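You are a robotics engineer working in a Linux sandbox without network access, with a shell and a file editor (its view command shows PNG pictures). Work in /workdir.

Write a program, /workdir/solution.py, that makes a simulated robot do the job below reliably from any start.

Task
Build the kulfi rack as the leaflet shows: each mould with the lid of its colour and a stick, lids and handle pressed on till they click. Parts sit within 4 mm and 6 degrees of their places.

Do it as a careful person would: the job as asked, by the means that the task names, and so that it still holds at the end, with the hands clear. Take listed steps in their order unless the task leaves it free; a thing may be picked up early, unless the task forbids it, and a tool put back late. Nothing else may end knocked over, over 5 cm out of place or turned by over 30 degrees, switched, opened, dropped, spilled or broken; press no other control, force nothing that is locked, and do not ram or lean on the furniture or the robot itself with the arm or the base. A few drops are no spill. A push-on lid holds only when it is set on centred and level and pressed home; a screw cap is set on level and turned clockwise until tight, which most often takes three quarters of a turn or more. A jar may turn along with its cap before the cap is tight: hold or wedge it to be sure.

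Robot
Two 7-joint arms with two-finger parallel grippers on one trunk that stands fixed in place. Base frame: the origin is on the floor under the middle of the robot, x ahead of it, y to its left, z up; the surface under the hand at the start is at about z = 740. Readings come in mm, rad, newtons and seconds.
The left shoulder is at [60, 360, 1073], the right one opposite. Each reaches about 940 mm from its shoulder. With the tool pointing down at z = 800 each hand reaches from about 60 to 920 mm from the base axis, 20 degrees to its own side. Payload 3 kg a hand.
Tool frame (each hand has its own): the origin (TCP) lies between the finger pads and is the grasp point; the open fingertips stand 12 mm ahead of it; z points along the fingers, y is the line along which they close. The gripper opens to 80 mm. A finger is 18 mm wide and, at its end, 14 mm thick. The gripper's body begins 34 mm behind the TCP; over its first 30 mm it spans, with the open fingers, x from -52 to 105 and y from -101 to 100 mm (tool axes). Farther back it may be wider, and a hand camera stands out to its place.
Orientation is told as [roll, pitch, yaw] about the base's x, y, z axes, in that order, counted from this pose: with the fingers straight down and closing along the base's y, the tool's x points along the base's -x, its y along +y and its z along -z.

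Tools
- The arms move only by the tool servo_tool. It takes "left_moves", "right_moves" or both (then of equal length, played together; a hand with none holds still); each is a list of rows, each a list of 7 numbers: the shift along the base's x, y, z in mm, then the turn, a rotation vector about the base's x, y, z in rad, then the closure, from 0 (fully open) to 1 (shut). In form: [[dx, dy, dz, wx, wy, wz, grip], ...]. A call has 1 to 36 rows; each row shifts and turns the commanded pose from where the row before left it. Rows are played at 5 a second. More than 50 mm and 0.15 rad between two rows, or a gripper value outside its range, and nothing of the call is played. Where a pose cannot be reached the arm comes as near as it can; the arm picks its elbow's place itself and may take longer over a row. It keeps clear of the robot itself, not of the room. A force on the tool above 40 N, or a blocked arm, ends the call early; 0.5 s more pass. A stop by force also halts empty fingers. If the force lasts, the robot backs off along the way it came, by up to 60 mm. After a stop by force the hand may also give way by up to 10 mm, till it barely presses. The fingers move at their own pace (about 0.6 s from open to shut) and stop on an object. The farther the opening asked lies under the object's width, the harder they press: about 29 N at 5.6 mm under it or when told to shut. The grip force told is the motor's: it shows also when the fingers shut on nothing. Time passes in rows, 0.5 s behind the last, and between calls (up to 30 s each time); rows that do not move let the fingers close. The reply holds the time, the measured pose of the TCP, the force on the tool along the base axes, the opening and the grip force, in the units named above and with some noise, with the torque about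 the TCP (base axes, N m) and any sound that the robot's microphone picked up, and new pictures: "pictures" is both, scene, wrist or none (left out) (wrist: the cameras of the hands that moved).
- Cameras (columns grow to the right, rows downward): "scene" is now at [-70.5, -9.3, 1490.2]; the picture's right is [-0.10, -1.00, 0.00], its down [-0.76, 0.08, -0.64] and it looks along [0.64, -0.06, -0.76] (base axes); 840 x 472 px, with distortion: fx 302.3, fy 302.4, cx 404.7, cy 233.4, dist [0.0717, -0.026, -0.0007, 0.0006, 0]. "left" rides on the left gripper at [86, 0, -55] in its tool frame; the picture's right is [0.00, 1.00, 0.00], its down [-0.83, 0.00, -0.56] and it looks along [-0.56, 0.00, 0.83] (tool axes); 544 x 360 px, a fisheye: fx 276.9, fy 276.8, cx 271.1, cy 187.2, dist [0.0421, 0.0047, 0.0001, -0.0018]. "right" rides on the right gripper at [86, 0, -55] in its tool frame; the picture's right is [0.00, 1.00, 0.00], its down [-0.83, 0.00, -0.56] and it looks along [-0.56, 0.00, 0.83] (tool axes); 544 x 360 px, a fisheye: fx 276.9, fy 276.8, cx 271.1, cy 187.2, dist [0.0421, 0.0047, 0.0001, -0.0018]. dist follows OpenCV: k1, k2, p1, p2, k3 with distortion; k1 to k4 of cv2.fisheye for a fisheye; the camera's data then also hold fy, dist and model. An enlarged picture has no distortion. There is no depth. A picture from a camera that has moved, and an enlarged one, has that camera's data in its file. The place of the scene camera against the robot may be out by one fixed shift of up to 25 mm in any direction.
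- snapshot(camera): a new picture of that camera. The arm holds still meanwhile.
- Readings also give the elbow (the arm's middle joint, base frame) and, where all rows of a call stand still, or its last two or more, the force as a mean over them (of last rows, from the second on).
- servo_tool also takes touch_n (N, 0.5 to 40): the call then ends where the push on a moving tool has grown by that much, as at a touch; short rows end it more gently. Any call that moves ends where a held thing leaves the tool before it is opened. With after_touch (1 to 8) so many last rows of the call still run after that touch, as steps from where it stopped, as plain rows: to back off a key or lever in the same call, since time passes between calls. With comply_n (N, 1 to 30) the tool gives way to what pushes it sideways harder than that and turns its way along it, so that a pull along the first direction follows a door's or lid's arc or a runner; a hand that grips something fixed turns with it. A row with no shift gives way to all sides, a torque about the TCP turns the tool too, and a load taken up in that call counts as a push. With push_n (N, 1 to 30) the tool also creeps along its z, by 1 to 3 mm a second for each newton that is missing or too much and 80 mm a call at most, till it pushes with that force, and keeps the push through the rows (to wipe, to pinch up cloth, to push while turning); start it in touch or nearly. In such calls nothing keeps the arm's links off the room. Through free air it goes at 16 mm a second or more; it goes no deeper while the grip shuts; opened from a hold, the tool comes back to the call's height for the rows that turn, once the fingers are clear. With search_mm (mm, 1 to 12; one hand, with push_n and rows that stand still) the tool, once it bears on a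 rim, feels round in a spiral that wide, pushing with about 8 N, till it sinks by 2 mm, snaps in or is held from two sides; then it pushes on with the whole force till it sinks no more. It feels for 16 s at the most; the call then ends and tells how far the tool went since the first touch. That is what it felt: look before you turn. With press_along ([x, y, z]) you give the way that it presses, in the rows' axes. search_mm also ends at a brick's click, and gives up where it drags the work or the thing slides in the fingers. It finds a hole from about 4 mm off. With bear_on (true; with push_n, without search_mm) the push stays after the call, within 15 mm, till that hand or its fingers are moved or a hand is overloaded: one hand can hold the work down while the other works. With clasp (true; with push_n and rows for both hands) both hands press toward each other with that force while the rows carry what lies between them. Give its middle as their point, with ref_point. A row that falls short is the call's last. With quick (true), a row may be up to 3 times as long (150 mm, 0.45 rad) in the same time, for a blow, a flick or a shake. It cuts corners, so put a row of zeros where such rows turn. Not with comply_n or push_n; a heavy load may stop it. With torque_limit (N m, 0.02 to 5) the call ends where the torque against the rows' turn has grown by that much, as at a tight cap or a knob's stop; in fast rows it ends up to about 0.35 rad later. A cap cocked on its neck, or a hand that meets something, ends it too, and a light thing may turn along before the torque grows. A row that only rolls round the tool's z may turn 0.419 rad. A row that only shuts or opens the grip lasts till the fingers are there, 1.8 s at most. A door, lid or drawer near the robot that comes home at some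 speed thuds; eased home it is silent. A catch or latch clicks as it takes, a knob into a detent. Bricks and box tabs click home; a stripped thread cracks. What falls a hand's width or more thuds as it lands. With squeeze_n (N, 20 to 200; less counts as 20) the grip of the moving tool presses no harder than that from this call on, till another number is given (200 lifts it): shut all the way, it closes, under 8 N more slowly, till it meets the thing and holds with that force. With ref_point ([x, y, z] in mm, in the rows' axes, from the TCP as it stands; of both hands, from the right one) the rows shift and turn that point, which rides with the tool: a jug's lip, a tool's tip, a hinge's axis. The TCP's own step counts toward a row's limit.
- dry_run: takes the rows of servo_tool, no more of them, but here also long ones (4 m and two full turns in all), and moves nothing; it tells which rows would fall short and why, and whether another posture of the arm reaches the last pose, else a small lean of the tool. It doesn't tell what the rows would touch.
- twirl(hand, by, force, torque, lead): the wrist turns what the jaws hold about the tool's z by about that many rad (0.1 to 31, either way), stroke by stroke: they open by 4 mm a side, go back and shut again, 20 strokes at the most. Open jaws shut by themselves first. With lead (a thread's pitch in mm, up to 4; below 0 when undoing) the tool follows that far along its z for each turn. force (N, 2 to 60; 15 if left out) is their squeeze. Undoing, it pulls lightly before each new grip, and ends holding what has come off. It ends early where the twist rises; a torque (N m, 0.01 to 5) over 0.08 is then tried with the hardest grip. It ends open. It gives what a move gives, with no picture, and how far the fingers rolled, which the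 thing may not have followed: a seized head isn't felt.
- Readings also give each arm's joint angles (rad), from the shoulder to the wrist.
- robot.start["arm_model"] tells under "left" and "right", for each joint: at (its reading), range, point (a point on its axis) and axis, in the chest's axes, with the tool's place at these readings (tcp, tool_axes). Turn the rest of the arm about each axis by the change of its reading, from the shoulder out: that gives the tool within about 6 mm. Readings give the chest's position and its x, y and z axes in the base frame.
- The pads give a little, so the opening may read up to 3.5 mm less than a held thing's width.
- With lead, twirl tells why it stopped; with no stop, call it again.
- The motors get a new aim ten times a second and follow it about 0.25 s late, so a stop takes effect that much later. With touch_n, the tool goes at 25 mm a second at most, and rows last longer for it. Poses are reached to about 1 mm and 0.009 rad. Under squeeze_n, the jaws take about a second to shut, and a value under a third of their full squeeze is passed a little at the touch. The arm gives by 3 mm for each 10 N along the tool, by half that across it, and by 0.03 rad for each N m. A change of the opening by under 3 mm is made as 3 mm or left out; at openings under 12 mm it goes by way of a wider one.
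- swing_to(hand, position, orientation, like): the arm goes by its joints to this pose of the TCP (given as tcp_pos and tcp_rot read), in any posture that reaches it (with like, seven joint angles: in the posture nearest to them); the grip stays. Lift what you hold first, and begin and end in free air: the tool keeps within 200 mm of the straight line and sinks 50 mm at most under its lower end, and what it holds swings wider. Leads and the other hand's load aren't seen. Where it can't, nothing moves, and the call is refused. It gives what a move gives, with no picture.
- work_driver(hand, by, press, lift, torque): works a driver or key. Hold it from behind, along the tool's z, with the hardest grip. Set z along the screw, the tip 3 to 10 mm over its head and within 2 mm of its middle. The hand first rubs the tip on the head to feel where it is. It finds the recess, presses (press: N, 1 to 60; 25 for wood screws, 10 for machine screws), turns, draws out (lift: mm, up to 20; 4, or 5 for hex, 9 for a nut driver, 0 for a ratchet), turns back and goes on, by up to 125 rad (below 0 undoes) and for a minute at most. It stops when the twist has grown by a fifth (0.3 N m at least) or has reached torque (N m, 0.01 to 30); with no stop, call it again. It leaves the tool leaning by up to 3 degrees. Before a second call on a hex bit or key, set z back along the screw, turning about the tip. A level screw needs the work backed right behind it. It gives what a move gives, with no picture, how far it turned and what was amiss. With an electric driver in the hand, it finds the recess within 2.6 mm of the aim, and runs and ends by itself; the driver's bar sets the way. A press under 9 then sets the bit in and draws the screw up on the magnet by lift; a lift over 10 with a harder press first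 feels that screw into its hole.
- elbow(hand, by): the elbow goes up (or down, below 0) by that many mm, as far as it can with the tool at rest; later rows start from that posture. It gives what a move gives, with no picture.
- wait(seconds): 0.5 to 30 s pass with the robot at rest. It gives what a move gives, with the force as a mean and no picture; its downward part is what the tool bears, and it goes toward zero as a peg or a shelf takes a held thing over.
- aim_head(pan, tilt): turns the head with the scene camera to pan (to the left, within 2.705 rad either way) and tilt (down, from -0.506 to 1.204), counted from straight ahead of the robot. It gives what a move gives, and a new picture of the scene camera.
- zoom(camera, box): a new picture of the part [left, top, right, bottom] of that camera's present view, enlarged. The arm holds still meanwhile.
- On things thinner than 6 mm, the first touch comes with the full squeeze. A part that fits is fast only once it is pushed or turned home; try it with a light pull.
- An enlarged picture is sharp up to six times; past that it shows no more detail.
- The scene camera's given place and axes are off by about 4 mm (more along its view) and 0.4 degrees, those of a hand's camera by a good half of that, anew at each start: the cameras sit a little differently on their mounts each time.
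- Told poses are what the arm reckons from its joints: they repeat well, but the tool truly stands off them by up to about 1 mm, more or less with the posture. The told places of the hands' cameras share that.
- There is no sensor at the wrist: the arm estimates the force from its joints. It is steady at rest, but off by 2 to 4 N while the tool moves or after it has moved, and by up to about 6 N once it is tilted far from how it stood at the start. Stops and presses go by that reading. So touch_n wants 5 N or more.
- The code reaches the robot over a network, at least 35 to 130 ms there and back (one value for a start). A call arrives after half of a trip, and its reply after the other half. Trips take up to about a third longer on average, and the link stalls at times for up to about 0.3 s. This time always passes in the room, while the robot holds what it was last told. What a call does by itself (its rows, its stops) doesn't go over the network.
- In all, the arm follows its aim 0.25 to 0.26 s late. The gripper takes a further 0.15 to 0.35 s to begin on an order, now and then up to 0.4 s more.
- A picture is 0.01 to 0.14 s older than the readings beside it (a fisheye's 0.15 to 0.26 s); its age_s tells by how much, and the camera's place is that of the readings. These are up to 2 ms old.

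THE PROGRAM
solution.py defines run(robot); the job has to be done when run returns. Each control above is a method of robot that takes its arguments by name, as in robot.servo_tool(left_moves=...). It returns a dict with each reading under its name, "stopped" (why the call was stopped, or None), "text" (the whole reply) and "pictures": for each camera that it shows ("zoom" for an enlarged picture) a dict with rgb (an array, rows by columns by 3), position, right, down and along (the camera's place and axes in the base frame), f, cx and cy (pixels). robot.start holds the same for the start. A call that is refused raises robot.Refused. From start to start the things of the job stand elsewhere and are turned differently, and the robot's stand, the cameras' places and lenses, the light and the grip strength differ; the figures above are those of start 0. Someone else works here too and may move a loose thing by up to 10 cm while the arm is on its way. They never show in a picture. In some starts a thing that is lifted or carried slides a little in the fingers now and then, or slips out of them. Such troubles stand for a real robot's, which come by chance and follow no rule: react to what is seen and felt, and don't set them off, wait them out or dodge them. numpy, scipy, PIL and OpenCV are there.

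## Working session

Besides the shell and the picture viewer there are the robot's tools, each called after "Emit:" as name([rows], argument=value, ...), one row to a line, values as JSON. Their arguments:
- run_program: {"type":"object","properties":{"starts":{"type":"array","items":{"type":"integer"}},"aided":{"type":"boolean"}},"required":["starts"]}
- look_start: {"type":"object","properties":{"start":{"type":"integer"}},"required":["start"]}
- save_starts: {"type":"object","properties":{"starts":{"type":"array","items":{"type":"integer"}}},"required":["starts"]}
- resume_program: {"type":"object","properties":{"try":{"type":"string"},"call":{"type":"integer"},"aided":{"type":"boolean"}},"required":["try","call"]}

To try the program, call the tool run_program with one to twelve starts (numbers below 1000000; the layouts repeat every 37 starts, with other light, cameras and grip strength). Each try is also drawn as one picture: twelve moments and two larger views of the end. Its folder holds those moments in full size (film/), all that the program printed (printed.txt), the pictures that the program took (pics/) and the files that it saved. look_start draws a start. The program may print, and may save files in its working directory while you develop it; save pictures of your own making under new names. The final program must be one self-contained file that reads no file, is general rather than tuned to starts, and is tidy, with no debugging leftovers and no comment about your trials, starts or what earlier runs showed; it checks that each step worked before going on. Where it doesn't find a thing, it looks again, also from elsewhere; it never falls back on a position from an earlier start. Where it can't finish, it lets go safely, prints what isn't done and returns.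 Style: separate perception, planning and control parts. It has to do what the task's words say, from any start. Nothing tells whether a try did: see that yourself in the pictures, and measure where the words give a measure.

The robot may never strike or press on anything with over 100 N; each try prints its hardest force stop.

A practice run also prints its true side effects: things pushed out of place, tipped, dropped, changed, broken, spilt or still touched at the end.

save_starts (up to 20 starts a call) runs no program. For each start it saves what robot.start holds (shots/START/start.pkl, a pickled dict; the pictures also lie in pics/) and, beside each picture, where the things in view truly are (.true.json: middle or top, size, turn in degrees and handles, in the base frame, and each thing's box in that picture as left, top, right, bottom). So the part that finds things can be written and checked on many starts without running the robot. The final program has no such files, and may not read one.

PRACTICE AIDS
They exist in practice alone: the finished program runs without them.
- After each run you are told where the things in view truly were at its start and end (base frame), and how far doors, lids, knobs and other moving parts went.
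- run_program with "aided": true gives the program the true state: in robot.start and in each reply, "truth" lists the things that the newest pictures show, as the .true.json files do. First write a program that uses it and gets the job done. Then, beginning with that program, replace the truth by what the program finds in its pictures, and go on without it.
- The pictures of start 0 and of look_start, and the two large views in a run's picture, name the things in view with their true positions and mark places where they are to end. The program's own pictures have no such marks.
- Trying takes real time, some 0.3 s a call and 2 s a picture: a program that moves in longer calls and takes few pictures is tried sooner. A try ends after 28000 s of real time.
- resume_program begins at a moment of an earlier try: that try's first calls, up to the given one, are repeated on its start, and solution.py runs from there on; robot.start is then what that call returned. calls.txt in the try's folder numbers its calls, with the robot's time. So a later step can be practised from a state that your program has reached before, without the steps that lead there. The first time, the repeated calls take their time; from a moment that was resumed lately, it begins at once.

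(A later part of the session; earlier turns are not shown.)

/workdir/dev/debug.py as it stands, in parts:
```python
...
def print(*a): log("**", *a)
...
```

```bash
cd /workdir; cat src/d_plan.py
```

```text
# ======================================================================================
# Planning: what an arm can reach, and where it may go
# ======================================================================================

SIDES = {"left": 1, "right": -1}
OTHER = {"left": "right", "right": "left"}
FINGERS_DOWN = np.diag([-1.0, 1, -1, 1])
UPPER_ARM, FOREARM, WRIST_OFFSET, WRIST_TO_TCP = 326.6, 392.8, 88.0, 207.0
FOREARM_KINK = 12 * DEG
ARM_RADIUS, WRIST_BULGE = 56, 75
HAND_CAMERA = (86, 0, -55)
MEETING = (470, 0, 1150)    # where one hand gives a part to the other
SWEEP = 65      # length of the straight way by which a hand comes to a part and leaves it


def shoulder_of(side):
    return np.array([60.0, 360.0 * SIDES[side], 1073.0])


def nearest_first(point):
    """The sides, beginning with that of the arm that is nearer to a point."""
    return sorted(SIDES, key=lambda side: np.linalg.norm(point - shoulder_of(side)))


def excess(*terms):
    """The sum of the squares of those terms that are above zero."""
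    return (np.maximum(terms, 0) ** 2).sum(0)


def posture(side, tools):
    """Rough posture of an arm, elbow up: flange, wrist, elbow and the wrist's three angles."""
    shoulder, axis, across = shoulder_of(side), tools[..., :3, 2], tools[..., :3, 0]
    flange = tools[..., :3, 3] - WRIST_TO_TCP * axis
    inward = shoulder + 150 * UP - flange
    back = unit(inward - dot(inward, axis)[..., None] * axis)
    wrist = flange + WRIST_OFFSET * back
    span, along = np.linalg.norm(wrist - shoulder, axis=-1, keepdims=True), unit(wrist - shoulder)
    ahead = np.clip((span ** 2 + UPPER_ARM ** 2 - FOREARM ** 2) / (2 * span), -300, UPPER_ARM)
    normal = unit(np.cross(UP, along))
    aside = np.sqrt(UPPER_ARM ** 2 - ahead ** 2)
    elbow = shoulder + ahead * along + aside * np.cross(along, normal)
    line = unit(wrist - elbow)
    forearm = np.cos(FOREARM_KINK) * line + np.sin(FOREARM_KINK) * np.cross(normal, line)
    twist = np.arccos(np.clip(dot(np.cross(axis, back), normal), -1, 1))
    bend = np.arctan2(-dot(forearm, back), dot(forearm, axis))
    roll = np.arctan2(-dot(np.cross(back, across), axis), dot(back, across))
    return flange, wrist, elbow, (twist, bend, wrap(roll + 45 * DEG * SIDES[side]))


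def heading(side, tools):
    """The tool's turn about the vertical, counted so that the wrist needs no full turn."""
    offset = tools[..., :3, 3] - shoulder_of(side)
    near = np.arctan2(offset[..., 1], offset[..., 0]) - 45 * DEG * SIDES[side]
    near += posture(side, tools)[3][2]
    turn = np.arctan2(-tools[..., 1, 0] - tools[..., 0, 1], tools[..., 1, 1] - tools[..., 0, 0])
    return near + wrap(turn - near)


def strain(side, tools):
    """How awkward tool poses are for an arm; infinite where they are out of reach."""
    flange, wrist, _, angles = posture(side, tools)
    twist, bend, roll = np.array(angles) / DEG
    axis, offset = tools[..., :3, 2], wrist - shoulder_of(side)
    span, outward = np.linalg.norm(offset, axis=-1), unit(offset * (1, 1, 0))
    tilt = np.arccos(np.clip(-axis[..., 2], -1, 1)) / DEG
    cost = excess((span - 650) / 22, (320 - dot(offset, outward)) / 30, (twist - 90) / 25,
                  -bend / 10, (abs(roll) - 125) / 20, abs(roll) / 170, tilt / 35,
                  abs(dot(axis, np.cross(UP, outward))) / 0.45, -dot(axis, outward) / 0.4,
                  (100 - SIDES[side] * tools[..., 1, 3]) / 170)
    within = (span > 230) & (span < UPPER_ARM + FOREARM - 1) & (tilt < 95)
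    within &= np.linalg.norm(flange - shoulder_of(side) * (1, -1, 1), axis=-1) > 190
    return np.where(within & (twist < 150) & (bend > -25) & (abs(roll) < 158), cost, np.inf)


def between(side, start, goal, shares):
    """Poses on the way from start to goal: straight, but not too close by the shoulder."""
    ends = []
    for pose in (start, goal):
        turn = heading(side, pose)
        tilt = Rotation.from_matrix((upright(0, 0, 0, -turn) @ pose @ FINGERS_DOWN)[:3, :3])
        ends.append(np.r_[pose[:3, 3] - shoulder_of(side), turn, tilt.as_rotvec()])
    rows = ends[0] + np.asarray(shares)[:, None] * (ends[1] - ends[0])
    least = np.interp(shares, (0, 1), [min(np.hypot(*end[:2]), 380) for end in ends])
    rows[:, :2] *= np.maximum(least / np.hypot(*rows[:, :2].T), 1)[:, None]
    poses = np.tile(np.eye(4), (len(rows), 1, 1))
    turns = Rotation.from_rotvec(rows[:, 3:4] * UP) * Rotation.from_rotvec(rows[:, 4:])
    poses[:, :3, :3], poses[:, :3, 3] = turns.as_matrix(), rows[:, :3] + shoulder_of(side)
    return poses @ FINGERS_DOWN


def in_steps(side, start, goal, length, turn, gently=False):
    """The way from start to goal in steps of at most this length and this turn."""
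    fine = np.linspace(0, 1, 41)
    poses = between(side, start, goal, fine)
    lengths = np.linalg.norm(np.diff(poses[:, :3, 3], axis=0), axis=1)
    turns = Rotation.from_matrix(poses[1:, :3, :3] @ poses[:-1, :3, :3].transpose(0, 2, 1))
    efforts = np.r_[0, np.cumsum(np.maximum(lengths / length, turns.magnitude() / turn))]
    shares = np.linspace(0, 1, int(efforts[-1] * (np.pi / 2 if gently else 1)) + 2)[1:]
    if gently:
        shares = (1 - np.cos(np.pi * shares)) / 2
    return list(between(side, start, goal, np.interp(shares * efforts[-1], efforts, fine)))


def plane_gaps(tool, opening, plane=ON_TABLE):
    """How far the nearest corner of the fingers, and of the rest of the hand, is from a plane."""
    tool = np.linalg.inv(plane) @ tool
    return [(carry(tool, boxes.mean(1))[:, 2]
             - (boxes[:, 1] - boxes[:, 0]) / 2 @ abs(tool[2, :3])).min()
            for boxes in (finger_boxes(opening), HAND_BODY)]


class Obstacles:
    """What a hand has to keep clear of: the wall, and the things as a cloud of small balls."""

    def __init__(self, world, *left_out):
        things, self.wall = world.others(*left_out), world.wall
        self.balls = np.vstack([thing.balls() for thing in things] + [[0, 0, 0, 0]])
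        self.tree = cKDTree(self.balls[:, :3])
        self.unsure = any(thing.lost for thing in things)

    def hand_gaps(self, tool, opening, way=None):
        """Least distance of the fingers and of the hand's body, also as they leave by a way."""
        balls = self.balls[self.tree.query_ball_point(carry(tool, (0, 0, -110)), 260)]
        if way is not None:
            ahead = balls[(balls[:, :3] - tool[:3, 3]) @ way > 20]
            balls = np.vstack([balls] + [ahead - np.r_[gone * way, 0] for gone in (18, 40, SWEEP)])
        local = inside_frame(tool, balls[:, :3])
        close = (abs(local - (28, 0, -140)) < (105, 125, 175)).all(1)
        to_wall = np.minimum(plane_gaps(tool, opening, self.wall), 40)
        return [np.min(box_distance(boxes, local[close]) - balls[close, 3], initial=most)
                for boxes, most in zip((finger_boxes(opening), HAND_BODY), to_wall)]

    def gaps(self, points):
        """How far each point is from the nearest thing or from the wall."""
        return np.minimum(self.tree.query(points)[0], inside_frame(self.wall, points)[..., 2])

    def arm_gap(self, side, tool):
        flange, wrist, elbow, _ = posture(side, tool)
        hinge = WRIST_BULGE * unit(np.cross(tool[:3, 2], wrist - flange))
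        spine = np.vstack([flange, wrist + hinge, wrist - hinge, np.linspace(wrist, elbow, 8)])
        return min(self.gaps(spine).min(), spine[:, 2].min() - TABLE) - ARM_RADIUS

    def crowding(self, side, tool, opening, way):
        """How tight it is for a hand that comes and leaves by this way; infinite if too tight."""
        fingers, body = self.hand_gaps(tool, opening, way)
        low, arm = plane_gaps(tool, opening)[1], self.arm_gap(side, tool)
        if fingers < 1 or body < 2.5 or low < 8 or arm < 0:
            return np.inf
        return excess((14 - fingers) / 4.5, (16 - body) / 4.5, (45 - low) / 18, (55 - arm) / 12)

    def let_pass(self, side, tool, opening, load):
        """Whether the hand may travel here. The load is a thing posed in the tool's frame."""
        lowest, headroom = plane_gaps(tool, opening)[0], 95
        if load is not None:
            balls = replace(load, pose=tool @ load.pose).balls()
            lowest, headroom = min(lowest, balls[:, 2].min() - TABLE), 50
            if np.min(self.gaps(balls[:, :3]) - balls[:, 3]) < 16:
                return False
        return (lowest > (150 if self.unsure else headroom)
                and min(self.hand_gaps(tool, opening)) > 14 and self.arm_gap(side, tool) > 17)


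def plan_route(side, start, goal, obstacles, opening, load=None):
    """Corner poses of the lowest clear way: straight up, across and straight down."""
    for level in [*np.arange(min(start[2, 3], goal[2, 3]), 1200, 15), 1200]:
        rise, fall = [raised(pose, max(level - pose[2, 3], 0)) for pose in (start, goal)]
        way = [rise, *in_steps(side, rise, fall, 15, 0.12)]
        if all(obstacles.let_pass(side, tool, opening, load) for tool in way):
            break
    return [rise, fall, goal]


def at_most(count, plans):
    return itertools.islice(plans, count)


def by_cost(plan):
    return plan.cost


def best_first(candidates, work_out):
    """Yields plans by rising cost. Each candidate begins with a cost that its plan can't beat."""
    ready = []
    for candidate in sorted(candidates, key=lambda candidate: candidate[0]):
        if candidate[0] == np.inf:
            break
        while ready and ready[0].cost <= candidate[0]:
            yield ready.pop(0)
        plan = work_out(*candidate)
        if plan is not None and plan.cost < np.inf:
            ready = sorted([*ready, plan], key=by_cost)
    yield from ready


@dataclass
class Lookout:
    cost: float
    side: str
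    tool: np.ndarray


def plan_lookouts(point, sides, obstacles, blockers, eyes, opening, load):
    """Poses from which a hand's camera sees a point from another side than these eyes did.

    The sides are the arms that may go, each with a cost of its own.
    """
    def work_out(cost, side, tool):
        sight_line = np.linspace(carry(tool, HAND_CAMERA), point + 25 * UP, 100)
        if any(thing.contains(sight_line).any() for thing in blockers):
            cost += 40
        if obstacles.let_pass(side, tool, opening, load):
            return Lookout(cost + obstacles.crowding(side, tool, opening, UP), side, tool)
        return None

    used = np.array([np.arctan2(eye[1] - point[1], eye[0] - point[0]) for eye in eyes])
    yaws = [yaw for yaw in np.arange(0, 360, 20) * DEG
            if all(abs(wrap(yaw + np.pi - used)) > 50 * DEG)]
    stands = [(back / 25 + (height - 235) / 20,
               upright(*point[:2], TABLE + height, yaw) @ FINGERS_DOWN @ make_pose((back, 0, 0)))
              for yaw, back, height in itertools.product(yaws, (40, 115, 190), (235, 310))]
    return best_first([(cost + sides[side] + strain(side, tool), side, tool)
                       for side in sides for cost, tool in stands], work_out)


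# ======================================================================================
# Planning: how a part is taken and set down
# ======================================================================================

@dataclass(eq=False)
class Grip:
    """A way to hold a part: the tool's pose and the line that the pads press on, in its frame."""
    pose: np.ndarray
    line: np.ndarray
    width: float            # between the closed fingers
    opening: float          # between the fingers as they come and leave
    slants: bool = False    # whether they may come and leave along their length
    passes: bool = False    # whether the other hand has to go on with the part
    cost: float = 0.0

    @property
    def boxes(self):
        """The room that the hand takes up as it shuts and opens, in the tool's frame."""
        return np.vstack([finger_boxes(self.width), finger_boxes(self.opening), HAND_BODY])

    def bite(self, pose):
        """How much of the line lies well inside the pads if the tool has this pose."""
        x, _, z = inside_frame(pose, self.line).T
        return np.clip(np.minimum(9 - abs(x), 10 - abs(z - 2)) / 4, 0, 1).sum()


def grips_on(shape, frame, line, width, opening, pitches, rolls=(0,), shallow=0, **traits):
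    """The grips about a frame that leave the hand's body clear of the part itself.

    Slanting fingers stop short of the frame's origin by up to the shallow length.
    """
    line = np.linspace(*line, int(np.linalg.norm(np.subtract(*line))) + 1)
    grips = []
    for pitch, roll in itertools.product(np.radians(pitches), np.radians(rolls)):
        pose = (frame @ make_pose(turn=(roll, 0, 0)) @ make_pose(turn=(0, pitch, 0))
                @ FINGERS_DOWN @ make_pose((0, 0, -shallow * abs(np.sin(pitch)))))
        gaps = box_distance(HAND_BODY, inside_frame(pose, shape.balls[:, :3])) - shape.balls[:, 3]
        if gaps.min() > 3:
            grips.append(Grip(pose, line, width, opening, **traits))
    return grips


def grips_on_axis(shape, height, low, high, width, opening, pitches=range(-91, 92, 7), **more):
    return grips_on(shape, upright(0, 0, height), [(0, 0, low), (0, 0, high)], width, opening,
                    pitches, **more)


def spins(step):
    return np.array([upright(0, 0, 0, turn * DEG) for turn in np.arange(0, 360, step)])


@dataclass(eq=False)
class Kind:
    """How a kind of part is taken and put in."""
    shape: Shape
    grips: list
    spins: np.ndarray       # the turns that leave the part as it is
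    rests: list             # the stances in which it may be put aside
    depth: float            # by which it goes into its seat
    hover: float            # height over its seat from which both are looked at
    slack: float = 3.0      # by which it may stand high before it is pressed
    snaps: bool = False

    @property
    def top_grips(self):
        """The grips that take the part from its top, the straightest first."""
        return sorted(self.grips, key=lambda grip: grip.pose[2, 2])[:5]


LAST_RESORT = 35    # the cost of a way to take a part that will hardly bring it to its seat
STICK_WIDTH = 4.9
FROM_THE_TOP = range(-56, 57, 7)
FROM_THE_SIDE = (*range(-91, -56, 7), *range(63, 92, 7))
BY_THE_FOOT = (-112, -105, -98, -91, -84, 98, 105)
BAR = [(-40, 0, BAR_HEIGHT), (40, 0, BAR_HEIGHT)]
SOCKET = [(PIN_PLACES[1], 0, 1), (PIN_PLACES[1], 0, 21)]

POSTS = Kind(
    POST,
    grips_on_axis(POST, 4, 2, 16, 12, 32, BY_THE_FOOT, passes=True)
    + grips_on_axis(POST, 40, 17, 47, 18, 36, FROM_THE_TOP)
    + grips_on_axis(POST, 40, 17, 47, 18, 36, FROM_THE_SIDE, cost=LAST_RESORT),
    spins(7.5), [POST_STANDING, POST_LYING], depth=16, hover=45)
DECKS = Kind(
    DECK,
    [grip for x in (0, -54, 54)
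     for grip in grips_on(DECK, upright(x, 0, 4, np.pi / 2), [(x, 0, 0), (x, 0, 5)], 14.3, 30,
                          np.arange(-35, 36, 3.5), slants=True, cost=abs(x) / 3)],
    spins(180), [DECK_FLAT], depth=18, hover=50)
MOULDS = Kind(
    MOULD,
    grips_on_axis(MOULD, 36, 0, 58, 35, 58, BY_THE_FOOT, passes=True, cost=10)
< truncated lines 317-431 >
...       self.taking = functools.cache(self._taking)
        self.options = [(grip.cost + self.least_strain(side, grip, thing.pose), side, grip)
                        for side in SIDES for grip in self.kind.grips]

    def least_strain(self, side, grip, pose):
        return spun_tools(side, self.kind, pose, grip.pose)[0].min()

    def _taking(self, side, grip):
        pick = next(plan_picks(side, self.kind, grip, self.thing.pose, self.obstacles), None)
        more = grip.cost + 8 * self.failures[self.thing, side, grip]
        return pick and Transfer(pick.cost + more, self.thing, side, grip, pick)

    def takings(self):
        """The ways to take the thing, with no goal yet, the best first."""
        return best_first(self.options, lambda _, side, grip: self.taking(side, grip))

    def transfers(self, goal, onward=0.0):
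        """The transfers to a goal, the best first. A mere rest has the cost of going onward."""
        def placer(side, grip):
            return (OTHER[side], self.kind.top_grips[0]) if grip.passes else (side, grip)

        def work_out(_, side, grip):
            plan, (side, grip) = self.taking(side, grip), placer(side, grip)
            if plan is None:
                return None
            hold, start = plan.hold, plan.pick.tool
            if plan.grip.passes:
                hold, start = np.linalg.inv(grip.pose), make_pose(MEETING) @ FINGERS_DOWN
            for place in plan_placings(side, self.kind, grip, hold, start, goal, self.obstacles):
                return replace(plan, cost=onward + plan.cost + place.cost, goal=goal, place=place,
                               aside=onward > 0)
            return None

        return best_first([(onward + cost + self.least_strain(*placer(*how), goal), *how)
                           for cost, *how in self.options if cost < np.inf], work_out)

    def detours(self, world, goal):
        """The transfers to rests from which the goal can be reached, the best first."""
        rests = []
        for pose in rest_poses(world, self.thing, goal, self.obstacles) * any(self.takings()):
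            onward = Pickup(replace(self.thing, pose=pose), self.obstacles, Counter())
            rests += [(plan.cost + 15, pose) for plan in at_most(1, onward.transfers(goal))]
        rests.sort(key=lambda rest: rest[0])
        return heapq.merge(*[self.transfers(pose, cost) for cost, pose in rests[:24]], key=by_cost)


def is_free(thing, obstacles):
    """Whether a hand has room enough to take a thing."""
    plans = Pickup(thing, obstacles, Counter()).takings()
    return any(plan.cost < LAST_RESORT for plan in at_most(1, plans))


def free_places(world, thing, turned, goal, obstacles):
    """A few poses, turned as given, in which a thing has room on the table near its goal."""
    steps = np.arange(-450, 451, 18)
    places = spread(goal[0, 3] + steps, goal[1, 3] + steps, [0])
    places = places[world.overhang(places) < 0]
    outline = carry(turned, thing.shape.balls[:, :3])
    points = places[:, None] + outline[::max(1, len(outline) // 40)]
    room = obstacles.gaps(points).min(1)
    merit = np.minimum(room, 90) - 0.1 * np.linalg.norm((places - goal[:3, 3])[:, :2], axis=1)
    merit[(room < 16) | (world.overhang(points).max(1) > 15)] = -np.inf
    for _ in range(4):
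        best = merit.argmax()
        if merit[best] > -np.inf:
            yield shifted(turned, places[best])
        merit[np.linalg.norm(places - places[best], axis=1) < 110] = -np.inf


def rest_poses(world, thing, goal, obstacles):
    """Poses in which a thing can be put aside on the table."""
    return [pose for stance in KINDS[thing.shape].rests
            for yaw in yaw_of(goal) + np.arange(0, stance.turn or 0.1, 30 * DEG)
            for pose in free_places(world, thing, upright(0, 0, 0, yaw) @ stance.rest, goal,
                                    obstacles)]


def plan_handovers(side, load, grip):
    """Poses of both tools in which a part passes from this side's hand to the other.

    The load is posed in the tool that gives it. Each pair of poses comes with the taker's grip.
    """
    tips = np.array([make_pose(MEETING, (SIDES[side] * tip * DEG, 0, 0))
                     for tip in range(30, 111, 10)])
    poses = (tips[:, None] @ spins(15)).reshape(-1, 4, 4)
    gives, options = poses @ np.linalg.inv(load.pose), []
    for top_grip in KINDS[load.shape].top_grips:
        taker = np.vstack([spread(*np.linspace(*box, 7).T) for box in top_grip.boxes])
        for take in spins(15) @ top_grip.pose:
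            room = box_distance(grip.boxes, carry(load.pose @ take, taker)).min()
            if room > 5:
                costs = strain(side, gives) + strain(OTHER[side], poses @ take)
                options += zip(costs + excess((20 - room) / 4), gives, poses @ take,
                               itertools.repeat(top_grip))
    options.sort(key=lambda option: option[0])
    return [option[1:] for option in options if option[0] < np.inf]


# ======================================================================================
# Planning: raking a part out of a tight place, with a stick
# ======================================================================================

CELL = 2.5          # of the maps of the table
RUN_UP = 12         # how far from a part the rake comes down
RAKE_HOVER = 120    # the height from which it comes down
RAKE_LEANS = [make_pose(turn=lean * DEG * np.array([np.cos(a), np.sin(a), 0]))
              for lean in (0, 15, 28, 40) for a in np.arange(0, 360 if lean else 1, 45) * DEG]


def can_be_raked(thing):
    return thing.shape.round and bool(thing.points[:, 2].max() < TABLE + 65)


def discs_of(thing):
    """A round part as seen from above: the centres and the radii of a row of discs."""
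    wall = thing.shape.solids[0].wall
    radius, length = wall[:, 1].max(), wall[-1, 0]
    if abs(thing.pose[2, 2]) > 0.7:
        return thing.middle[None], np.array([radius])
    levels = np.linspace(0.7 * radius, length - 0.7 * radius, 11)
    return carry(thing.pose, spread([0], [0], levels)), np.interp(levels, *wall.T)


class Floor:
    """Maps of the table round a part.

    They tell how far it is to what stops the part (clearance), to what stops a hand that takes it
    (room), and to a place with room all round (distance).
    """

    def __init__(self, world, thing):
        steps = CELL * np.arange(-160, 161)
        self.corner = thing.middle[:2] + steps[0]
        places = spread(steps, steps, [0]).reshape(len(steps), -1, 3) + thing.middle * (1, 1, 0)
        others, balls = world.others(thing), thing.balls()
        self.level = max((balls[:, 2] - balls[:, 3]).min(), TABLE)
        to_wall, overhang = inside_frame(world.wall, places)[..., 2], world.overhang(places)
        taken = (to_wall < 0) | (overhang > 60)
        for other, level in itertools.product(others, np.linspace(self.level + 2.5,
                                                                  balls[:, 2].max(), 3)):
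            taken |= other.contains(places + level * UP)
        self.clearance = CELL * (ndimage.distance_transform_edt(~taken) - 0.5
                                 - (ndimage.distance_transform_edt(taken) - 1) * taken)

        points = np.vstack([other.points for other in others])
        tall = points[abs(points[:, 2] - thing.middle[2] - 90) < 60, :2]
        self.room = np.minimum(cKDTree(tall).query(places[..., :2])[0], to_wall)
        room = np.min([self.room, 175 - overhang, self.clearance + 75], axis=0)
        span = np.min([np.linalg.norm((places - shoulder_of(side))[..., :2], axis=-1)
                       for side in SIDES], axis=0)
        self.distance = 4 * np.maximum(125 - room, 0) + 2 * np.maximum(span - 680, 0)
        toll = 10 * CELL * (self.clearance < discs_of(thing)[1].min() - 3)
        lengths = CELL * np.hypot(*np.mgrid[-1:2, -1:2])
        for _ in steps[::2]:
            nearby = ndimage.grey_erosion(self.distance, structure=-lengths)
            self.distance = np.minimum(self.distance, nearby + toll)

    def read(self, chart, points):
        cells = np.moveaxis(points[..., :2] - self.corner, -1, 0) / CELL
        return ndimage.map_coordinates(chart, cells, order=1, mode="nearest")

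    def tightness(self, thing):
        """Roughly how much room a hand lacks that takes the part from above."""
        kind = KINDS[thing.shape]
        frames = thing.pose @ kind.spins @ make_pose(kind.grips[0].pose[:3, 3] * UP)
        frames = frames[abs(frames[:, 2, 1]) < 0.08][::1 + 3 * (abs(thing.pose[2, 2]) > 0.7)]
        across = frames[:, None, :3, 1] * np.linspace(-1, 1, 9)[:, None]
        body = self.read(self.room, frames[:, None, :3, 3] + 85 * across) - 30
        fingers = self.read(self.clearance,
                            frames[:, None, :3, 3] + (kind.grips[0].opening / 2 + 7) * across) - 7
        return max(-np.minimum(body, fingers).min(1).max(), 0)

    def way_to_go(self, thing):
        distance = self.read(self.distance, discs_of(thing)[0]).mean()
        return min(distance, 8 * self.tightness(thing)) + 0.2 * distance


@dataclass
class Stroke:
    """A push on a part: where the rake meets it, which way and how far, and the part after it.

    The rake's pose is that of its tip, set down before the run-up.
    """
    cost: float
    contact: np.ndarray
    way: np.ndarray
    length: float
    after: Thing
    rake: np.ndarray = None

    def tool(self, hold):
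        """The tool's pose before the run-up, if the rake has this pose in it."""
        tip = hold if hold[2, 2] < 0 else hold @ make_pose((0, 0, 125), (np.pi, 0, 0))
        return self.rake @ np.linalg.inv(tip)

    @property
    def shift(self):
        return ((self.contact - self.rake[:3, 3]) @ self.way + self.length) * self.way


def pushes_on(thing):
    """Points at which to push a round part, each with the inward normal there."""
    centres, radii = discs_of(thing)
    if len(centres) == 1:
        return [(centres[0] - radii[0] * way, way) for way in spins(15)[:, :3, 0]]
    ends = carry(thing.pose, spread([0], [0], thing.shape.solids[0].wall[[0, -1], 0]))
    along = unit((ends[1] - ends[0]) * (1, 1, 0))
    return [(ends[0], along), (ends[1], -along)] * (thing.shape is not STICK) + [
        (centres[n] - radii[n] * way, way)
        for n in (1, 5, 9) for way in (np.cross(UP, along), np.cross(along, UP))]


def follow_push(floor, thing, contact, normal, skew):
    """Yields ever longer strokes that push a part so. It swings about the rake and along walls."""
    centres, radii = discs_of(thing)
    way = carry(upright(0, 0, 0, skew), normal)
    lever = (contact - centres.mean(0)) * (1, 1, 0)
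    inertia = lever @ lever + centres[:, :2].var(0).sum() + radii.mean() ** 2 / 2
    least = np.minimum(radii - 2, floor.read(floor.clearance, centres) - 0.5)
    least[least < radii - 7] = -np.inf
    turn = 0.0
    for length in range(5, 91, 5):
        turn += 5 * np.cross(carry(upright(0, 0, 0, turn), lever), way)[2] / inertia
        for turn in turn + np.array([0, 1, -1, 2, -2, 3.5, -3.5, 5, -5]) * DEG:
            motion = upright(*(contact + length * way), turn) @ make_pose(-contact)
            if all(floor.read(floor.clearance, carry(motion, centres)) > least):
                break
        else:
            return
        if (abs(skew - turn) > 35 * DEG
                or floor.read(floor.clearance, contact[None] + (length - 2.5) * way) < 2):
            return
        yield Stroke(25 + 0.15 * length + 25 * abs(skew) + 15 * abs(turn), contact, way, length,
                     replace(thing, pose=motion @ thing.pose))


class Raking:
    """Plans how a part is pushed to where it can be taken.

    The rake is a stick, and the hold is its pose in the tool of the arm on this side.
    """

    def __init__(self, world, thing, rake, side, hold):
        self.thing, self.side, self.hold = thing, side, hold
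        self.floor, self.obstacles = Floor(world, thing), Obstacles(world, thing, rake)

    def rake_poses(self, stroke):
        """Yields the stroke with poses of the rake that keep it and the hand clear, best first."""
        def work_out(cost, rake):
            posed = replace(stroke, rake=rake)
            for share in (0, 0.5, 1):
                tool = shifted(posed.tool(self.hold), share * posed.shift)
                cost += self.obstacles.crowding(self.side, tool, STICK_WIDTH, UP) / 3
                if cost == np.inf:
                    return None
            return replace(posed, cost=stroke.cost + cost)

        height, candidates = stroke.contact[2] - self.floor.level, []
        run = np.arange(0, stroke.length + RUN_UP, 4)[:, None] * stroke.way
        rise = spread([0], [0], range(0, 160, 8))
        for lean in RAKE_LEANS:
            slope = lean[:3, 2] / lean[2, 2]
            run_up = RUN_UP + height * abs(slope @ stroke.way)
            rake = shifted(lean, stroke.contact - height * slope - run_up * stroke.way)
            shaft = carry(rake, spread([0], [0], range(16, 110, 6)))[:, None]
            if (self.floor.read(self.floor.clearance, rake[:3, 3] + run).min() > 2 and
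                    self.obstacles.gaps(shaft + np.vstack([run, rise, rise + run[-1]])).min() > 6):
                tools = replace(stroke, rake=rake @ spins(15)).tool(self.hold)
                strains = [strain(self.side, shifted(tools, shift))
                           for shift in (0 * UP, RAKE_HOVER * UP, run[-1])]
                candidates += zip(np.max(strains, axis=0) + (lean_of(lean) / 0.25) ** 2,
                                  rake @ spins(15))
        return best_first(candidates, work_out)

    def strokes_on(self, thing):
        for (contact, normal), skew in itertools.product(pushes_on(thing), (-18, 0, 18)):
            yield from list(follow_push(self.floor, thing, contact, normal, skew * DEG))[::-3]

    def series(self):
        """Yields series of strokes after which the part can be taken, the likeliest first."""
        queue, seen, order = [], set(), itertools.count()

        def enter(strokes):
            cost = sum(map(by_cost, strokes)) + 1.5 * self.floor.way_to_go(strokes[-1].after)
            heapq.heappush(queue, (cost, next(order), strokes))

        for stroke in self.strokes_on(self.thing):
            enter([stroke])
        while queue and len(seen) < 100:
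            *before, last = heapq.heappop(queue)[2]
            place = tuple(np.round(discs_of(last.after)[0][[0, -1], :2].ravel() / 12))
            if place in seen:
                continue
            if last.rake is None:
                for stroke in at_most(1, self.rake_poses(last)):
                    enter([*before, stroke])
                continue
            seen.add(place)
            if self.floor.tightness(last.after) < 6 and is_free(last.after, self.obstacles):
                yield [*before, last]
            for stroke in self.strokes_on(last.after):
                enter([*before, last, stroke])
```

```bash
cd /workdir; python3 - <<'E'
from PIL import Image, ImageDraw
import glob,os
fs=sorted(glob.glob(f'runs/037_start141/pics/*.png'),key=lambda f:int(os.path.basename(f).split('_')[0]))
print(len(fs)); print(' '.join(os.path.basename(f)[:-4] for f in fs if 'zoom' not in f))
E
wc -l runs/037_start141/calls.txt; awk '{print $4}' runs/037_start141/calls.txt | sort | uniq -c; cat src/f_watch.py
```

```text
374
000_scene 000_left 000_right 009_scene 342_right 446_right 484_right 514_right 542_right 554_right 571_right 580_right 589_right 606_right 618_right 635_right 656_right 678_right 727_right 748_right 764_right 779_right 798_right 810_left 833_right 857_left 863_left 872_left 894_left 905_right 932_left 954_left 971_left 978_left 996_right 1011_right 1067_left 1085_right 1094_right 1134_right 1189_right 1205_right 1228_right 1245_right 1261_right 1284_right 1304_right 1319_right 1341_right 1367_right 1428_right
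1565 runs/037_start141/calls.txt
      1 aim_head
    437 dry_run
    726 servo_tool
     47 snapshot
     18 swing_to
     13 wait
    323 zoom
# ======================================================================================
# Keeping track of the things
# ======================================================================================

SURE = 0.52         # the least quality of a fit that ends a first search
FOUND = 0.35        # the least quality that counts as seeing a thing where it should be
LIKELY = 0.2        # the least quality that is worth a closer look
SWEEPS = 4          # how often, in all, the whole table may be gone over with a hand's camera


class Observer:
    """Keeps the world up to date by taking the cameras to the things."""

    def __init__(self, robot, crew):
        self.robot, self.crew, self.world = robot, crew, crew.world
        self.head = Head(robot)
        self.searches, self.sweeps = Counter(), 0

    def blockers(self, thing):
        """What may hide some of this thing."""
        arm = self.crew.arm
        standing = self.world.blockers(thing, arm.part, *self.world.riders(thing))
        return standing + [arm.carried] * (arm.part not in (None, thing))

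    # ------------------------------------------------------------ the first overview

    def survey(self):
        self.crew.clear_view()
        if not any(self.sketch(self.head.turn(by)) for by in (0, 0.35, -0.35)):
            raise Setback("the deck, the base or the leaflet is not to be seen")
        self.world.mark_out()
        deck, = self.world.all_of(DECK)
        for side in nearest_first(deck.middle)[::-1]:
            self.calibrate(side, deck)
        self.review([thing for thing in self.world.things if thing.is_loose and thing is not deck])

    def sketch(self, whole):
        """Fills the world from the scene camera; tells whether it shows the main things."""
        world, deck = self.world, Thing("deck", DECK, ON_TABLE)
        world.things.clear()
        fits = find(whole, deck, STANCES[DECK][0], (550, 50), 600, height=25)
        if not fits:
            return False
        deck.pose = facing_away(fits[0].pose)
        views = self.table_views(deck.pose)
        fit = measure(views[1:2], deck, ray_freedom(deck, views[1]))
        error = TABLE + DECK_STAND[2] - fit.pose[2, 3]
        self.head.shift += error * UP
        whole, *views = [self.head.view(view.picture) for view in (whole, *views)]
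        tray = upright(*fit.pose[:2, 3], TABLE, yaw_of(fit.pose))
        world.add("tray", TRAY, tray)
        world.add("deck", DECK, tray @ make_pose(DECK_STAND))
        world.add("handle", HANDLE, tray @ make_pose(HANDLE_STAND))

        base = world.add("base", BASE, tray @ make_pose((0, 160, 0)))
        self.discover(base, views[1:2], 200)
        base.pose = facing_away(base.pose)
        leaflet = world.add("leaflet", LEAFLET, base.pose @ make_pose((-50, 130, 0)))
        self.discover(leaflet, [whole], 220)
        world.add("prop", LEAFLET_PROP, leaflet.pose)
        world.wall = find_wall(views[2], leaflet.pose)

        holder = world.add("holder", HOLDER, base.pose)
        for name, shape, stands in (("post", POST, POST_STANDS), ("stick", STICK, STICK_STANDS)):
            for stand in stands:
                world.add(name, shape, holder.pose @ make_pose(stand), carrier=holder)
        self.discover(holder, views, 560)
        for (name, shape), colour in itertools.product((("mould", MOULD), ("lid", LID)),
                                                       MOULD_PLACES):
            self.discover(world.add(f"{colour} {name}", shape, base.pose, colour), views, 600)
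        return fit.quality > FOUND and not base.lost and not leaflet.lost

    def table_views(self, tray):
        """Enlarged pictures of the table left of, behind and right of the tray."""
        return [self.head.look(carry(tray, spread(along, (-130, 480), (-10, 120))))
                for along in ((-520, -40), (-260, 260), (40, 520))]

    def discover(self, thing, views, radius):
        """Looks for a thing, standing as it does at the start, within a radius of its pose."""
        whole, others = self.world.assembly(thing), self.blockers(thing)
        fits = best_of(fit for view in views for fit in find(
            view, whole, STANCES[thing.shape][0], thing.pose[:3, 3], radius, others))
        if fits and fits[0].quality > LIKELY:
            self.world.move(thing, fits[0].pose)
        else:
            thing.lost_at = thing.middle

    def calibrate(self, side, deck):
        """Looks at the deck from several sides, to learn how a hand's camera sits.

        This also tells how far off the scene camera has seen everything.
        """
        arm, eyes, sightings = self.crew.take(side), [], []
        while len(sightings) < 4 and self.look_out(deck.middle, eyes, side):
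            view = arm.look(deck.points, 20)
            eyes.append(view.eye)
            guess = replace(deck, pose=sightings[-1][1]) if sightings else deck
            reach = 8 if sightings else 28
            freedom = Freedom(guess.pose, (reach, reach, 6 * bool(sightings), 0, 0, 0.02),
                              (40, 40, 8, 0.01, 0.02, 0.1))
            fit = measure([view], guess, freedom, self.blockers(deck))
            if fit.quality > 0.5:
                sightings.append((view, fit.pose))
        if len(sightings) > 1:
            arm.correction, pose = calibrate(sightings, deck.pose[2, 3])
            shift = pose[:3, 3] - deck.pose[:3, 3]
            self.head.shift += shift
            self.world.shift(shift)
            deck.pose = pose

    # ------------------------------------------------------------ looking closely

    def look_out(self, point, eyes=(), side=None):
        """Takes a hand to where its camera sees a point, from another side than these eyes."""
        arm = self.crew.arm
        if side or arm.part:
            sides = {side or arm.side: 0}
        else:
            sides = {other: 5 * (other != arm.side) for other in SIDES}
        blockers = [thing for thing in self.world.blockers(arm.part)
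                    if np.linalg.norm(thing.middle - point) > 15]
        lookouts = plan_lookouts(point, sides, self.crew.obstacles(), blockers, eyes, FULL_OPENING,
                                 arm.load)
        for lookout in itertools.islice(lookouts, 12):
            arm = self.crew.take(lookout.side)
            if self.crew.can_travel(lookout.tool):
                arm.withdraw()
                arm.opening = arm.opening if arm.part else FULL_OPENING
                self.crew.travel(lookout.tool)
                return True
        return False

    def in_sight(self, thing):
        view = self.crew.arm.outlook()
        return (np.linalg.norm(thing.middle - view.eye) < 380
                and view.shows(view.project(thing.points), 12).all()
                and hidden_share(view, thing, self.blockers(thing)) < 0.15)

    def sight(self, thing, reach, view=None, focus=None):
        """Measures a thing that should be within reach of its pose, or notes that it is missing."""
        whole = self.world.assembly(thing)
        view = view or self.crew.arm.look(whole.points, reach + 2)
        fit = measure([view], whole, standing_freedom(whole, reach, focus), self.blockers(thing))
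        if fit.quality < FOUND:
            thing.miss()
            raise Setback(f"the {thing.name} is not where it was")
        self.world.move(thing, fit.pose)

    def review(self, things):
        """Measures these things one by one, always the nearest next."""
        things = [thing for thing in things if not thing.lost]
        while things:
            tool = self.crew.arm.pose[:3, 3]
            things.sort(key=lambda it: (not self.in_sight(it), np.linalg.norm(it.middle - tool)))
            thing = things.pop(0)
            if self.in_sight(thing) or self.look_out(thing.middle):
                with contextlib.suppress(Setback):
                    self.sight(thing, 13)

    def measure_ahead(self, bearer, spot):
        """Measures a bearer that will hardly show past the part that it is to bear."""
        if self.look_out(spot, side=self.crew.arm.side):
            self.sight(bearer, 6)

    def measure_hold(self, views):
        """Measures how the held part sits between the fingers."""
        arm, others = self.crew.arm, self.blockers(self.crew.arm.part)
        fit, wider = [measure(views, replace(arm.part, pose=arm.pose @ hold),
                              held_freedom(arm.pose, slide), others, tries=5)
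                      for hold, slide in ((arm.hold, 1), (arm.first_hold, 3))]
        if wider.support > 1.45 * fit.support:
            fit = wider
        if fit.quality < FOUND:
            raise Setback(f"the {arm.part.name} does not show between the fingers")
        arm.hold = np.linalg.inv(arm.pose) @ fit.pose

    def look_at_hold(self):
        """Measures the hold by as much of the held part as the camera shows."""
        arm = self.crew.arm
        points, view = arm.carried.points, arm.outlook()
        near = np.linalg.norm(points - arm.pose[:3, 3], axis=1) < 50
        self.measure_hold([arm.look(points[near | view.shows(view.project(points), 20)])])

    def line_up(self, bearers, spots):
        """Measures the held part and the things that are to bear it in the same pictures."""
        arm, views = self.crew.arm, []
        for bearer, spot in zip(bearers, spots):
            held, below = arm.carried.points, bearer.points
            views.append(arm.look(np.vstack([
                held[np.linalg.norm((held - spot)[:, :2], axis=1) < 60],
                below[np.linalg.norm(below - spot, axis=1) < 45]])))
        self.measure_hold(views)
        for bearer, spot, view in zip(bearers, spots, views):
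            if view.shows(view.project(spot)):
                self.sight(bearer, 8, view, spot)

    def check_rack(self):
        """Makes sure that the rack has not been moved, by the part of it that shows best."""
        view, parts = self.crew.arm.outlook(), self.world.riders(*self.world.all_of(BASE))
        hidden = [hidden_share(view, part, self.blockers(part)) for part in parts]
        if min(hidden) < 0.3:
            self.sight(parts[np.argmin(hidden)], 8)

    def sees_in_place(self, thing):
        """Whether the hand's camera shows a thing at its pose."""
        view = self.crew.arm.look(thing.points)
        fit = measure([view], thing, seated_freedom(thing), self.blockers(thing))
        return fit.quality > FOUND and thing.is_at(fit.pose)

    # ------------------------------------------------------------ searching

    def find_missing(self):
        """Searches for the missing things, and then checks what they may have knocked against."""
        while missing := [thing for thing in self.world.things
                          if thing.lost_at is not None and self.searches[thing] < 2]:
            thing = min(missing, key=lambda it: it.carrier is not None)
            self.searches[thing] += 1
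            places, last_try = [thing.middle, thing.lost_at], self.searches[thing] == 2
            if self.locate(thing, FOUND if last_try or thing.shape is HOLDER else SURE):
                del self.searches[thing]
                if np.linalg.norm(thing.middle - places[0]) > 10:
                    self.review(self.world.loose_near([*places, thing.middle], thing,
                                                      self.crew.arm.part))
            elif last_try:
                for rider in self.world.riders(thing):
                    rider.carrier = None

    def locate(self, thing, enough):
        """Searches for a thing till two views from different sides agree on it well enough."""
        call(self.robot, "wait", seconds=2)
        whole = self.world.assembly(thing)
        for view, centre, radius in self.search_views(thing.lost_at):
            others = self.blockers(thing)
            for fit in guess(view, whole, STANCES[thing.shape], centre, radius, others)[:2]:
                if fit.quality > LIKELY:
                    fit = self.inspect(thing, fit)
                if fit.quality > enough and not is_taken(replace(thing, pose=fit.pose), others):
                    if not thing.is_at(fit.pose):
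                        thing.carrier = None
                    self.world.move(thing, fit.pose)
                    return True
        return False

    def search_views(self, place):
        """Yields views with the circle to search in each: at the place first, then everywhere."""
        eyes, place = [], np.r_[place[:2], TABLE + 20]
        while len(eyes) < 3 and self.look_out(place, eyes):
            view = self.crew.arm.look()
            eyes.append(view.eye)
            yield view, place, 150 + 40 * len(eyes)
        if not self.crew.arm.part:
            self.crew.park()
            for view in self.table_views(self.world.all_of(TRAY)[0].pose):
                yield view, place, 700
        if self.sweeps < SWEEPS:
            self.sweeps += 1
            for centre in filter(self.look_out, self.world.grid(place, 170)):
                yield self.crew.arm.look(), centre, 190

    def inspect(self, thing, fit):
        """Checks a guess by close views from two sides; a thin stick, from three."""
        whole = replace(self.world.assembly(thing), pose=fit.pose)
        views, others = [], self.blockers(thing)
        while (len(views) < 2 + (thing.shape is STICK)
               and self.look_out(whole.middle, [view.eye for view in views])):
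            views.append(self.crew.arm.look(whole.points, 25))
            if len(views) == 1:
                fit = measure(views, whole, standing_freedom(whole, 16), others)
                whole = replace(whole, pose=fit.pose)
                if vetted(fit, views, whole, others).quality < LIKELY:
                    return Fit(fit.pose)
        return confirm(views, whole, others) if views else Fit(fit.pose)
```

```bash
cd /workdir; cat dev/debug.py | head -150; cat dev/ev.sh; cat build.sh
```

```text
# ---- practice logging (never part of the final program)
import builtins, json, os, pickle, time, traceback
np.set_printoptions(precision=1, suppress=True, linewidth=200)
LOG = open("log.txt", "w"); STATE = {"t": 0, "n": 0, "truth": [], "pic": 0}
def log(*a): builtins.print("%5.0f" % STATE["t"], *a, file=LOG, flush=True)
def print(*a): log("**", *a)
JOINTS = []
class Spy:
    def __init__(s, r): s.r = r; s.start = r.start; s.Refused = r.Refused
    def __getattr__(s, name):
        def call(**k):
            out = getattr(s.r, name)(**k); STATE["n"] += 1; STATE["t"] = out.get("time_s") or STATE["t"]
            if out.get("pictures"):
                T = out.get("truth") or []; STATE["truth"] = T["things"] if isinstance(T, dict) else T
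                for p in out["pictures"].values(): p["_truth"] = STATE["truth"]; p["_call"] = STATE["n"]
            extra = [l for l in out["text"].split("\n") if not l.startswith(("left_", "right_", "time_s", "chest", "head pan", "pictures", "truth", "left joints", "right joints"))]
            extra = [l.replace("the force on the tool changed by as much as was asked", "TOUCH").split("; the commanded pose")[0] for l in extra if not l.startswith("stops so far")]
            if name == "servo_tool":
                h = "left" if "left_moves" in k else "right"; JOINTS.append((STATE["n"], h, out[h + "_tcp_pos"], out[h + "_tcp_rot"], out[h + "_joint angles"], out[h + "_elbow"], out[h + "_wrist_torque"], out[h + "_finger_force"]))
                log("   #%d" % STATE["n"], h[0], len(k[h + "_moves"]), {a: b for a, b in k.items() if "moves" not in a} or "", np.array(out[h + "_tcp_pos"]), np.degrees(out[h + "_tcp_rot"]), "F", np.array(out[h + "_wrist_force"]), "gap", out[h + "_finger_gap"], *extra)
            elif name not in ("zoom", "snapshot") and "every row is in reach" not in out["text"]: log("   #%d" % STATE["n"], name, *extra)
            return out
        return call
FITS = []
_measure = measure
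def measure(views, thing, freedom, others=(), tries=3):
    fit = _measure(views, thing, freedom, others, tries)
    new = replace(thing, pose=fit.pose); key = thing.name.split()[-1]
    T = [t for t in views[0].picture.get("_truth", []) if t["name"].endswith(key) and thing.colour in t["name"]]
    mid = carry(fit.pose, (0, 0, {"post": 34, "deck": 2.5, "mould": 42.5, "lid": 9.5, "stick": 62.5, "base": 13}.get(key, 0)))
    t = min(T, key=lambda t: np.linalg.norm(t["centre"] - mid)) if T else None
    who = traceback.extract_stack()[-2].name
    log(" fit%d" % len(FITS), who, thing.name, "q%.2f" % fit.quality, "d", new.middle - thing.middle, "lean %.1f" % (lean_of(fit.pose) / DEG), "dyaw %.1f" % (wrap(yaw_of(fit.pose) - yaw_of(thing.pose)) / DEG), *(("ERR", mid - t["centre"], "tilt", t["tilt"]) if t else ()))
    FITS.append(dict(name=thing.name, colour=thing.colour, calls=[v.picture["_call"] for v in views], cams=[v.pose for v in views], positions=[np.array(v.picture["position"]) for v in views], fs=[v.picture["f"] for v in views], cxs=[(v.picture["cx"], v.picture["cy"]) for v in views], before=thing.pose, pose=fit.pose, q=fit.quality, freedom=(freedom.frame, freedom.ranges, freedom.sigmas), truth=t,
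                     others=[(o.name, o.pose) for o in others], fingers=[[(f.pose, f.gap) for f in v.fingers] for v in views],
                     riders=[(o.name, np.linalg.inv(o.carrier.pose) @ o.pose) for o in STATE["world"].things if o.carrier and o.carrier.name == thing.name and o.lost_at is None]))
    return fit
def wrap_method(cls, name, before=None, after=None):
    old = getattr(cls, name)
    def new(self, *a, **k):
        if before: before(self, *a, **k)
        out = old(self, *a, **k)
        if after: after(self, out, *a, **k)
        return out
    setattr(cls, name, new)
def tag(p): return "%s%+d%s:%.0f%s" % (p.side[0], round(np.degrees(np.arctan2(p.grip.pose[2, 0], -p.grip.pose[2, 2]))), "/" if p.pick.way[2] < 1 else "", p.cost, " ASIDE %s" % p.goal[:3, 3] if p.aside else "")
wrap_method(Builder, "build", before=lambda s: STATE.update(world=s.world, builder=s))
wrap_method(Builder, "transfer", before=lambda s, seat, p: log("STEP", seat.name, tag(p), p.thing.middle))
wrap_method(Builder, "rake_out", before=lambda s, t, p: log("** STEP RAKE", t.name, t.middle, tag(p)))
wrap_method(Handler, "hand_over", before=lambda s: log("** STEP HANDOVER"))
_series = Raking.series
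def series(self):
    for out in _series(self):
        log("SERIES", *["[c%.0f at %s way %s len %d lean %.0f -> %s]" % (k.cost, k.contact, k.way * 10, k.length, lean_of(k.rake) / DEG, k.after.middle) for k in out]); yield out
Raking.series = series
wrap_method(Observer, "locate", before=lambda s, t, e: log("** locate", t.name, t.lost_at), after=lambda s, out, t, e: log("** located", t.name, out, t.middle, "lean %.0f" % (lean_of(t.pose) / DEG)))
wrap_method(Observer, "calibrate", after=lambda s, out, side, deck: log("CAL", side, s.crew.arms[side].correction[:3, 3], Rotation.from_matrix(s.crew.arms[side].correction[:3, :3]).as_rotvec() / DEG, "head", s.head.shift))
wrap_method(Crew, "untwist", before=lambda s: log("** untwist", s.arm.side, np.degrees(s.arm.joints)))
_run = run
def run(robot):
    t0 = time.time()
    try: _run(Spy(robot))
    except Exception: log("** CRASH", traceback.format_exc()); builtins.print(traceback.format_exc()[-700:])
    pickle.dump(FITS, open("fits.pkl", "wb")); pickle.dump(JOINTS, open("joints.pkl", "wb")); log("real %.0f s" % (time.time() - t0)); LOG.close()
    builtins.print(*[l[:110] for l in open("log.txt").read().splitlines() if "**" in l][-6:], sep="\n")
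#!/bin/bash
# events of a run
for d in /workdir/runs/$1_start${2:-*}; do echo "== ${d##*/} $(tail -1 $d/log.txt)"; grep -E "\*\*|SERIES" $d/log.txt | grep -vE "untwist|locate[d ]|slipped out" | sed 's/  */ /g; s/\*\* //' | cut -c1-${3:-130}; done
#!/bin/bash
# ./build.sh [debug [extra files]]
cd /workdir; cat src/*.py > solution.py
if [ "$1" = debug ]; then cat dev/debug.py "${@:2}" >> solution.py; fi
python3 -m py_compile solution.py && wc -l solution.py
```

```bash
cd /workdir; python3 - <<'E'
from PIL import Image, ImageDraw
names=['484_right','514_right','542_right','554_right','571_right','580_right']
m=Image.new('RGB',(1500,662))
for i,n in enumerate(names):
    im=Image.open(f'runs/037_start141/pics/{n}.png').convert('RGB').resize((500,331),Image.LANCZOS)
    m.paste(im,((i%3)*500,(i//3)*331)); ImageDraw.Draw(m).text(((i%3)*500+4,(i//3)*331+4),n,fill=(255,255,0))
m.save('/tmp/m.png')
E
```

```text
(no output)
```

View /tmp/m.png

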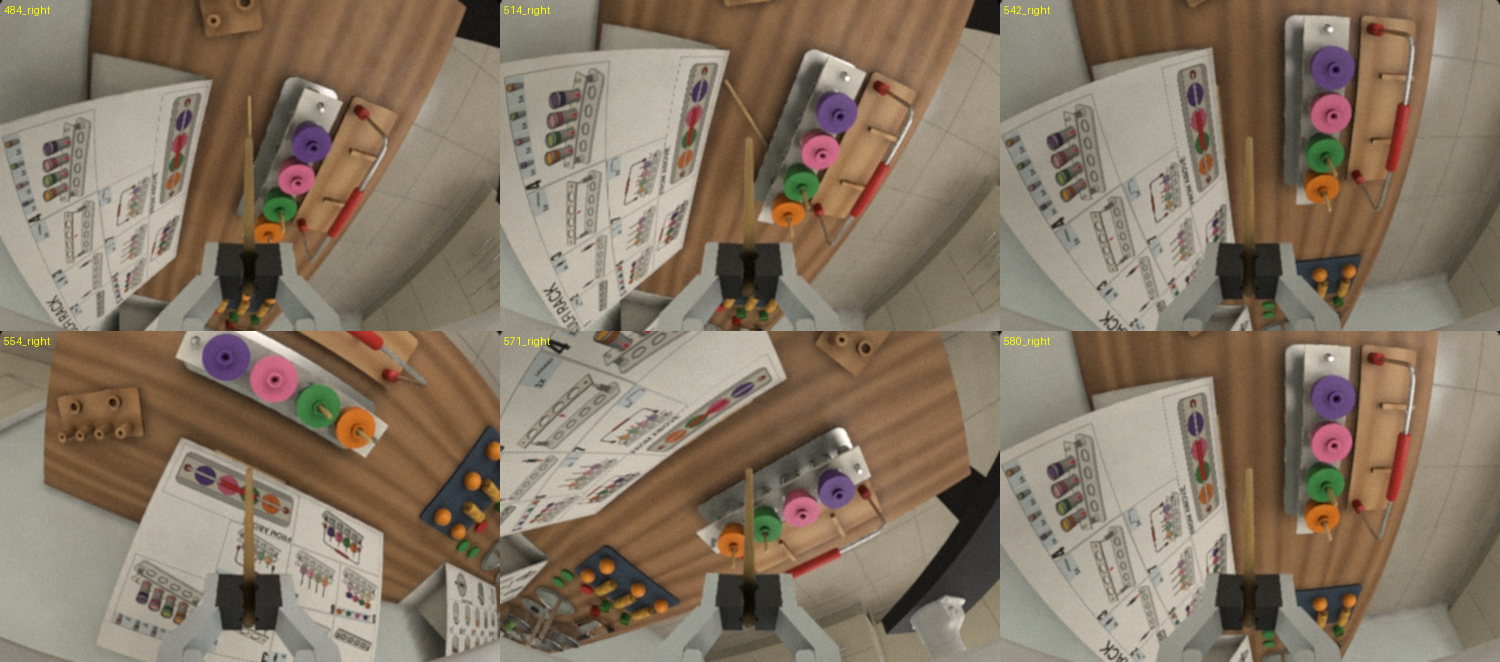

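```bash
cd /workdir; ./build.sh debug
```

```text
2880 solution.py
```

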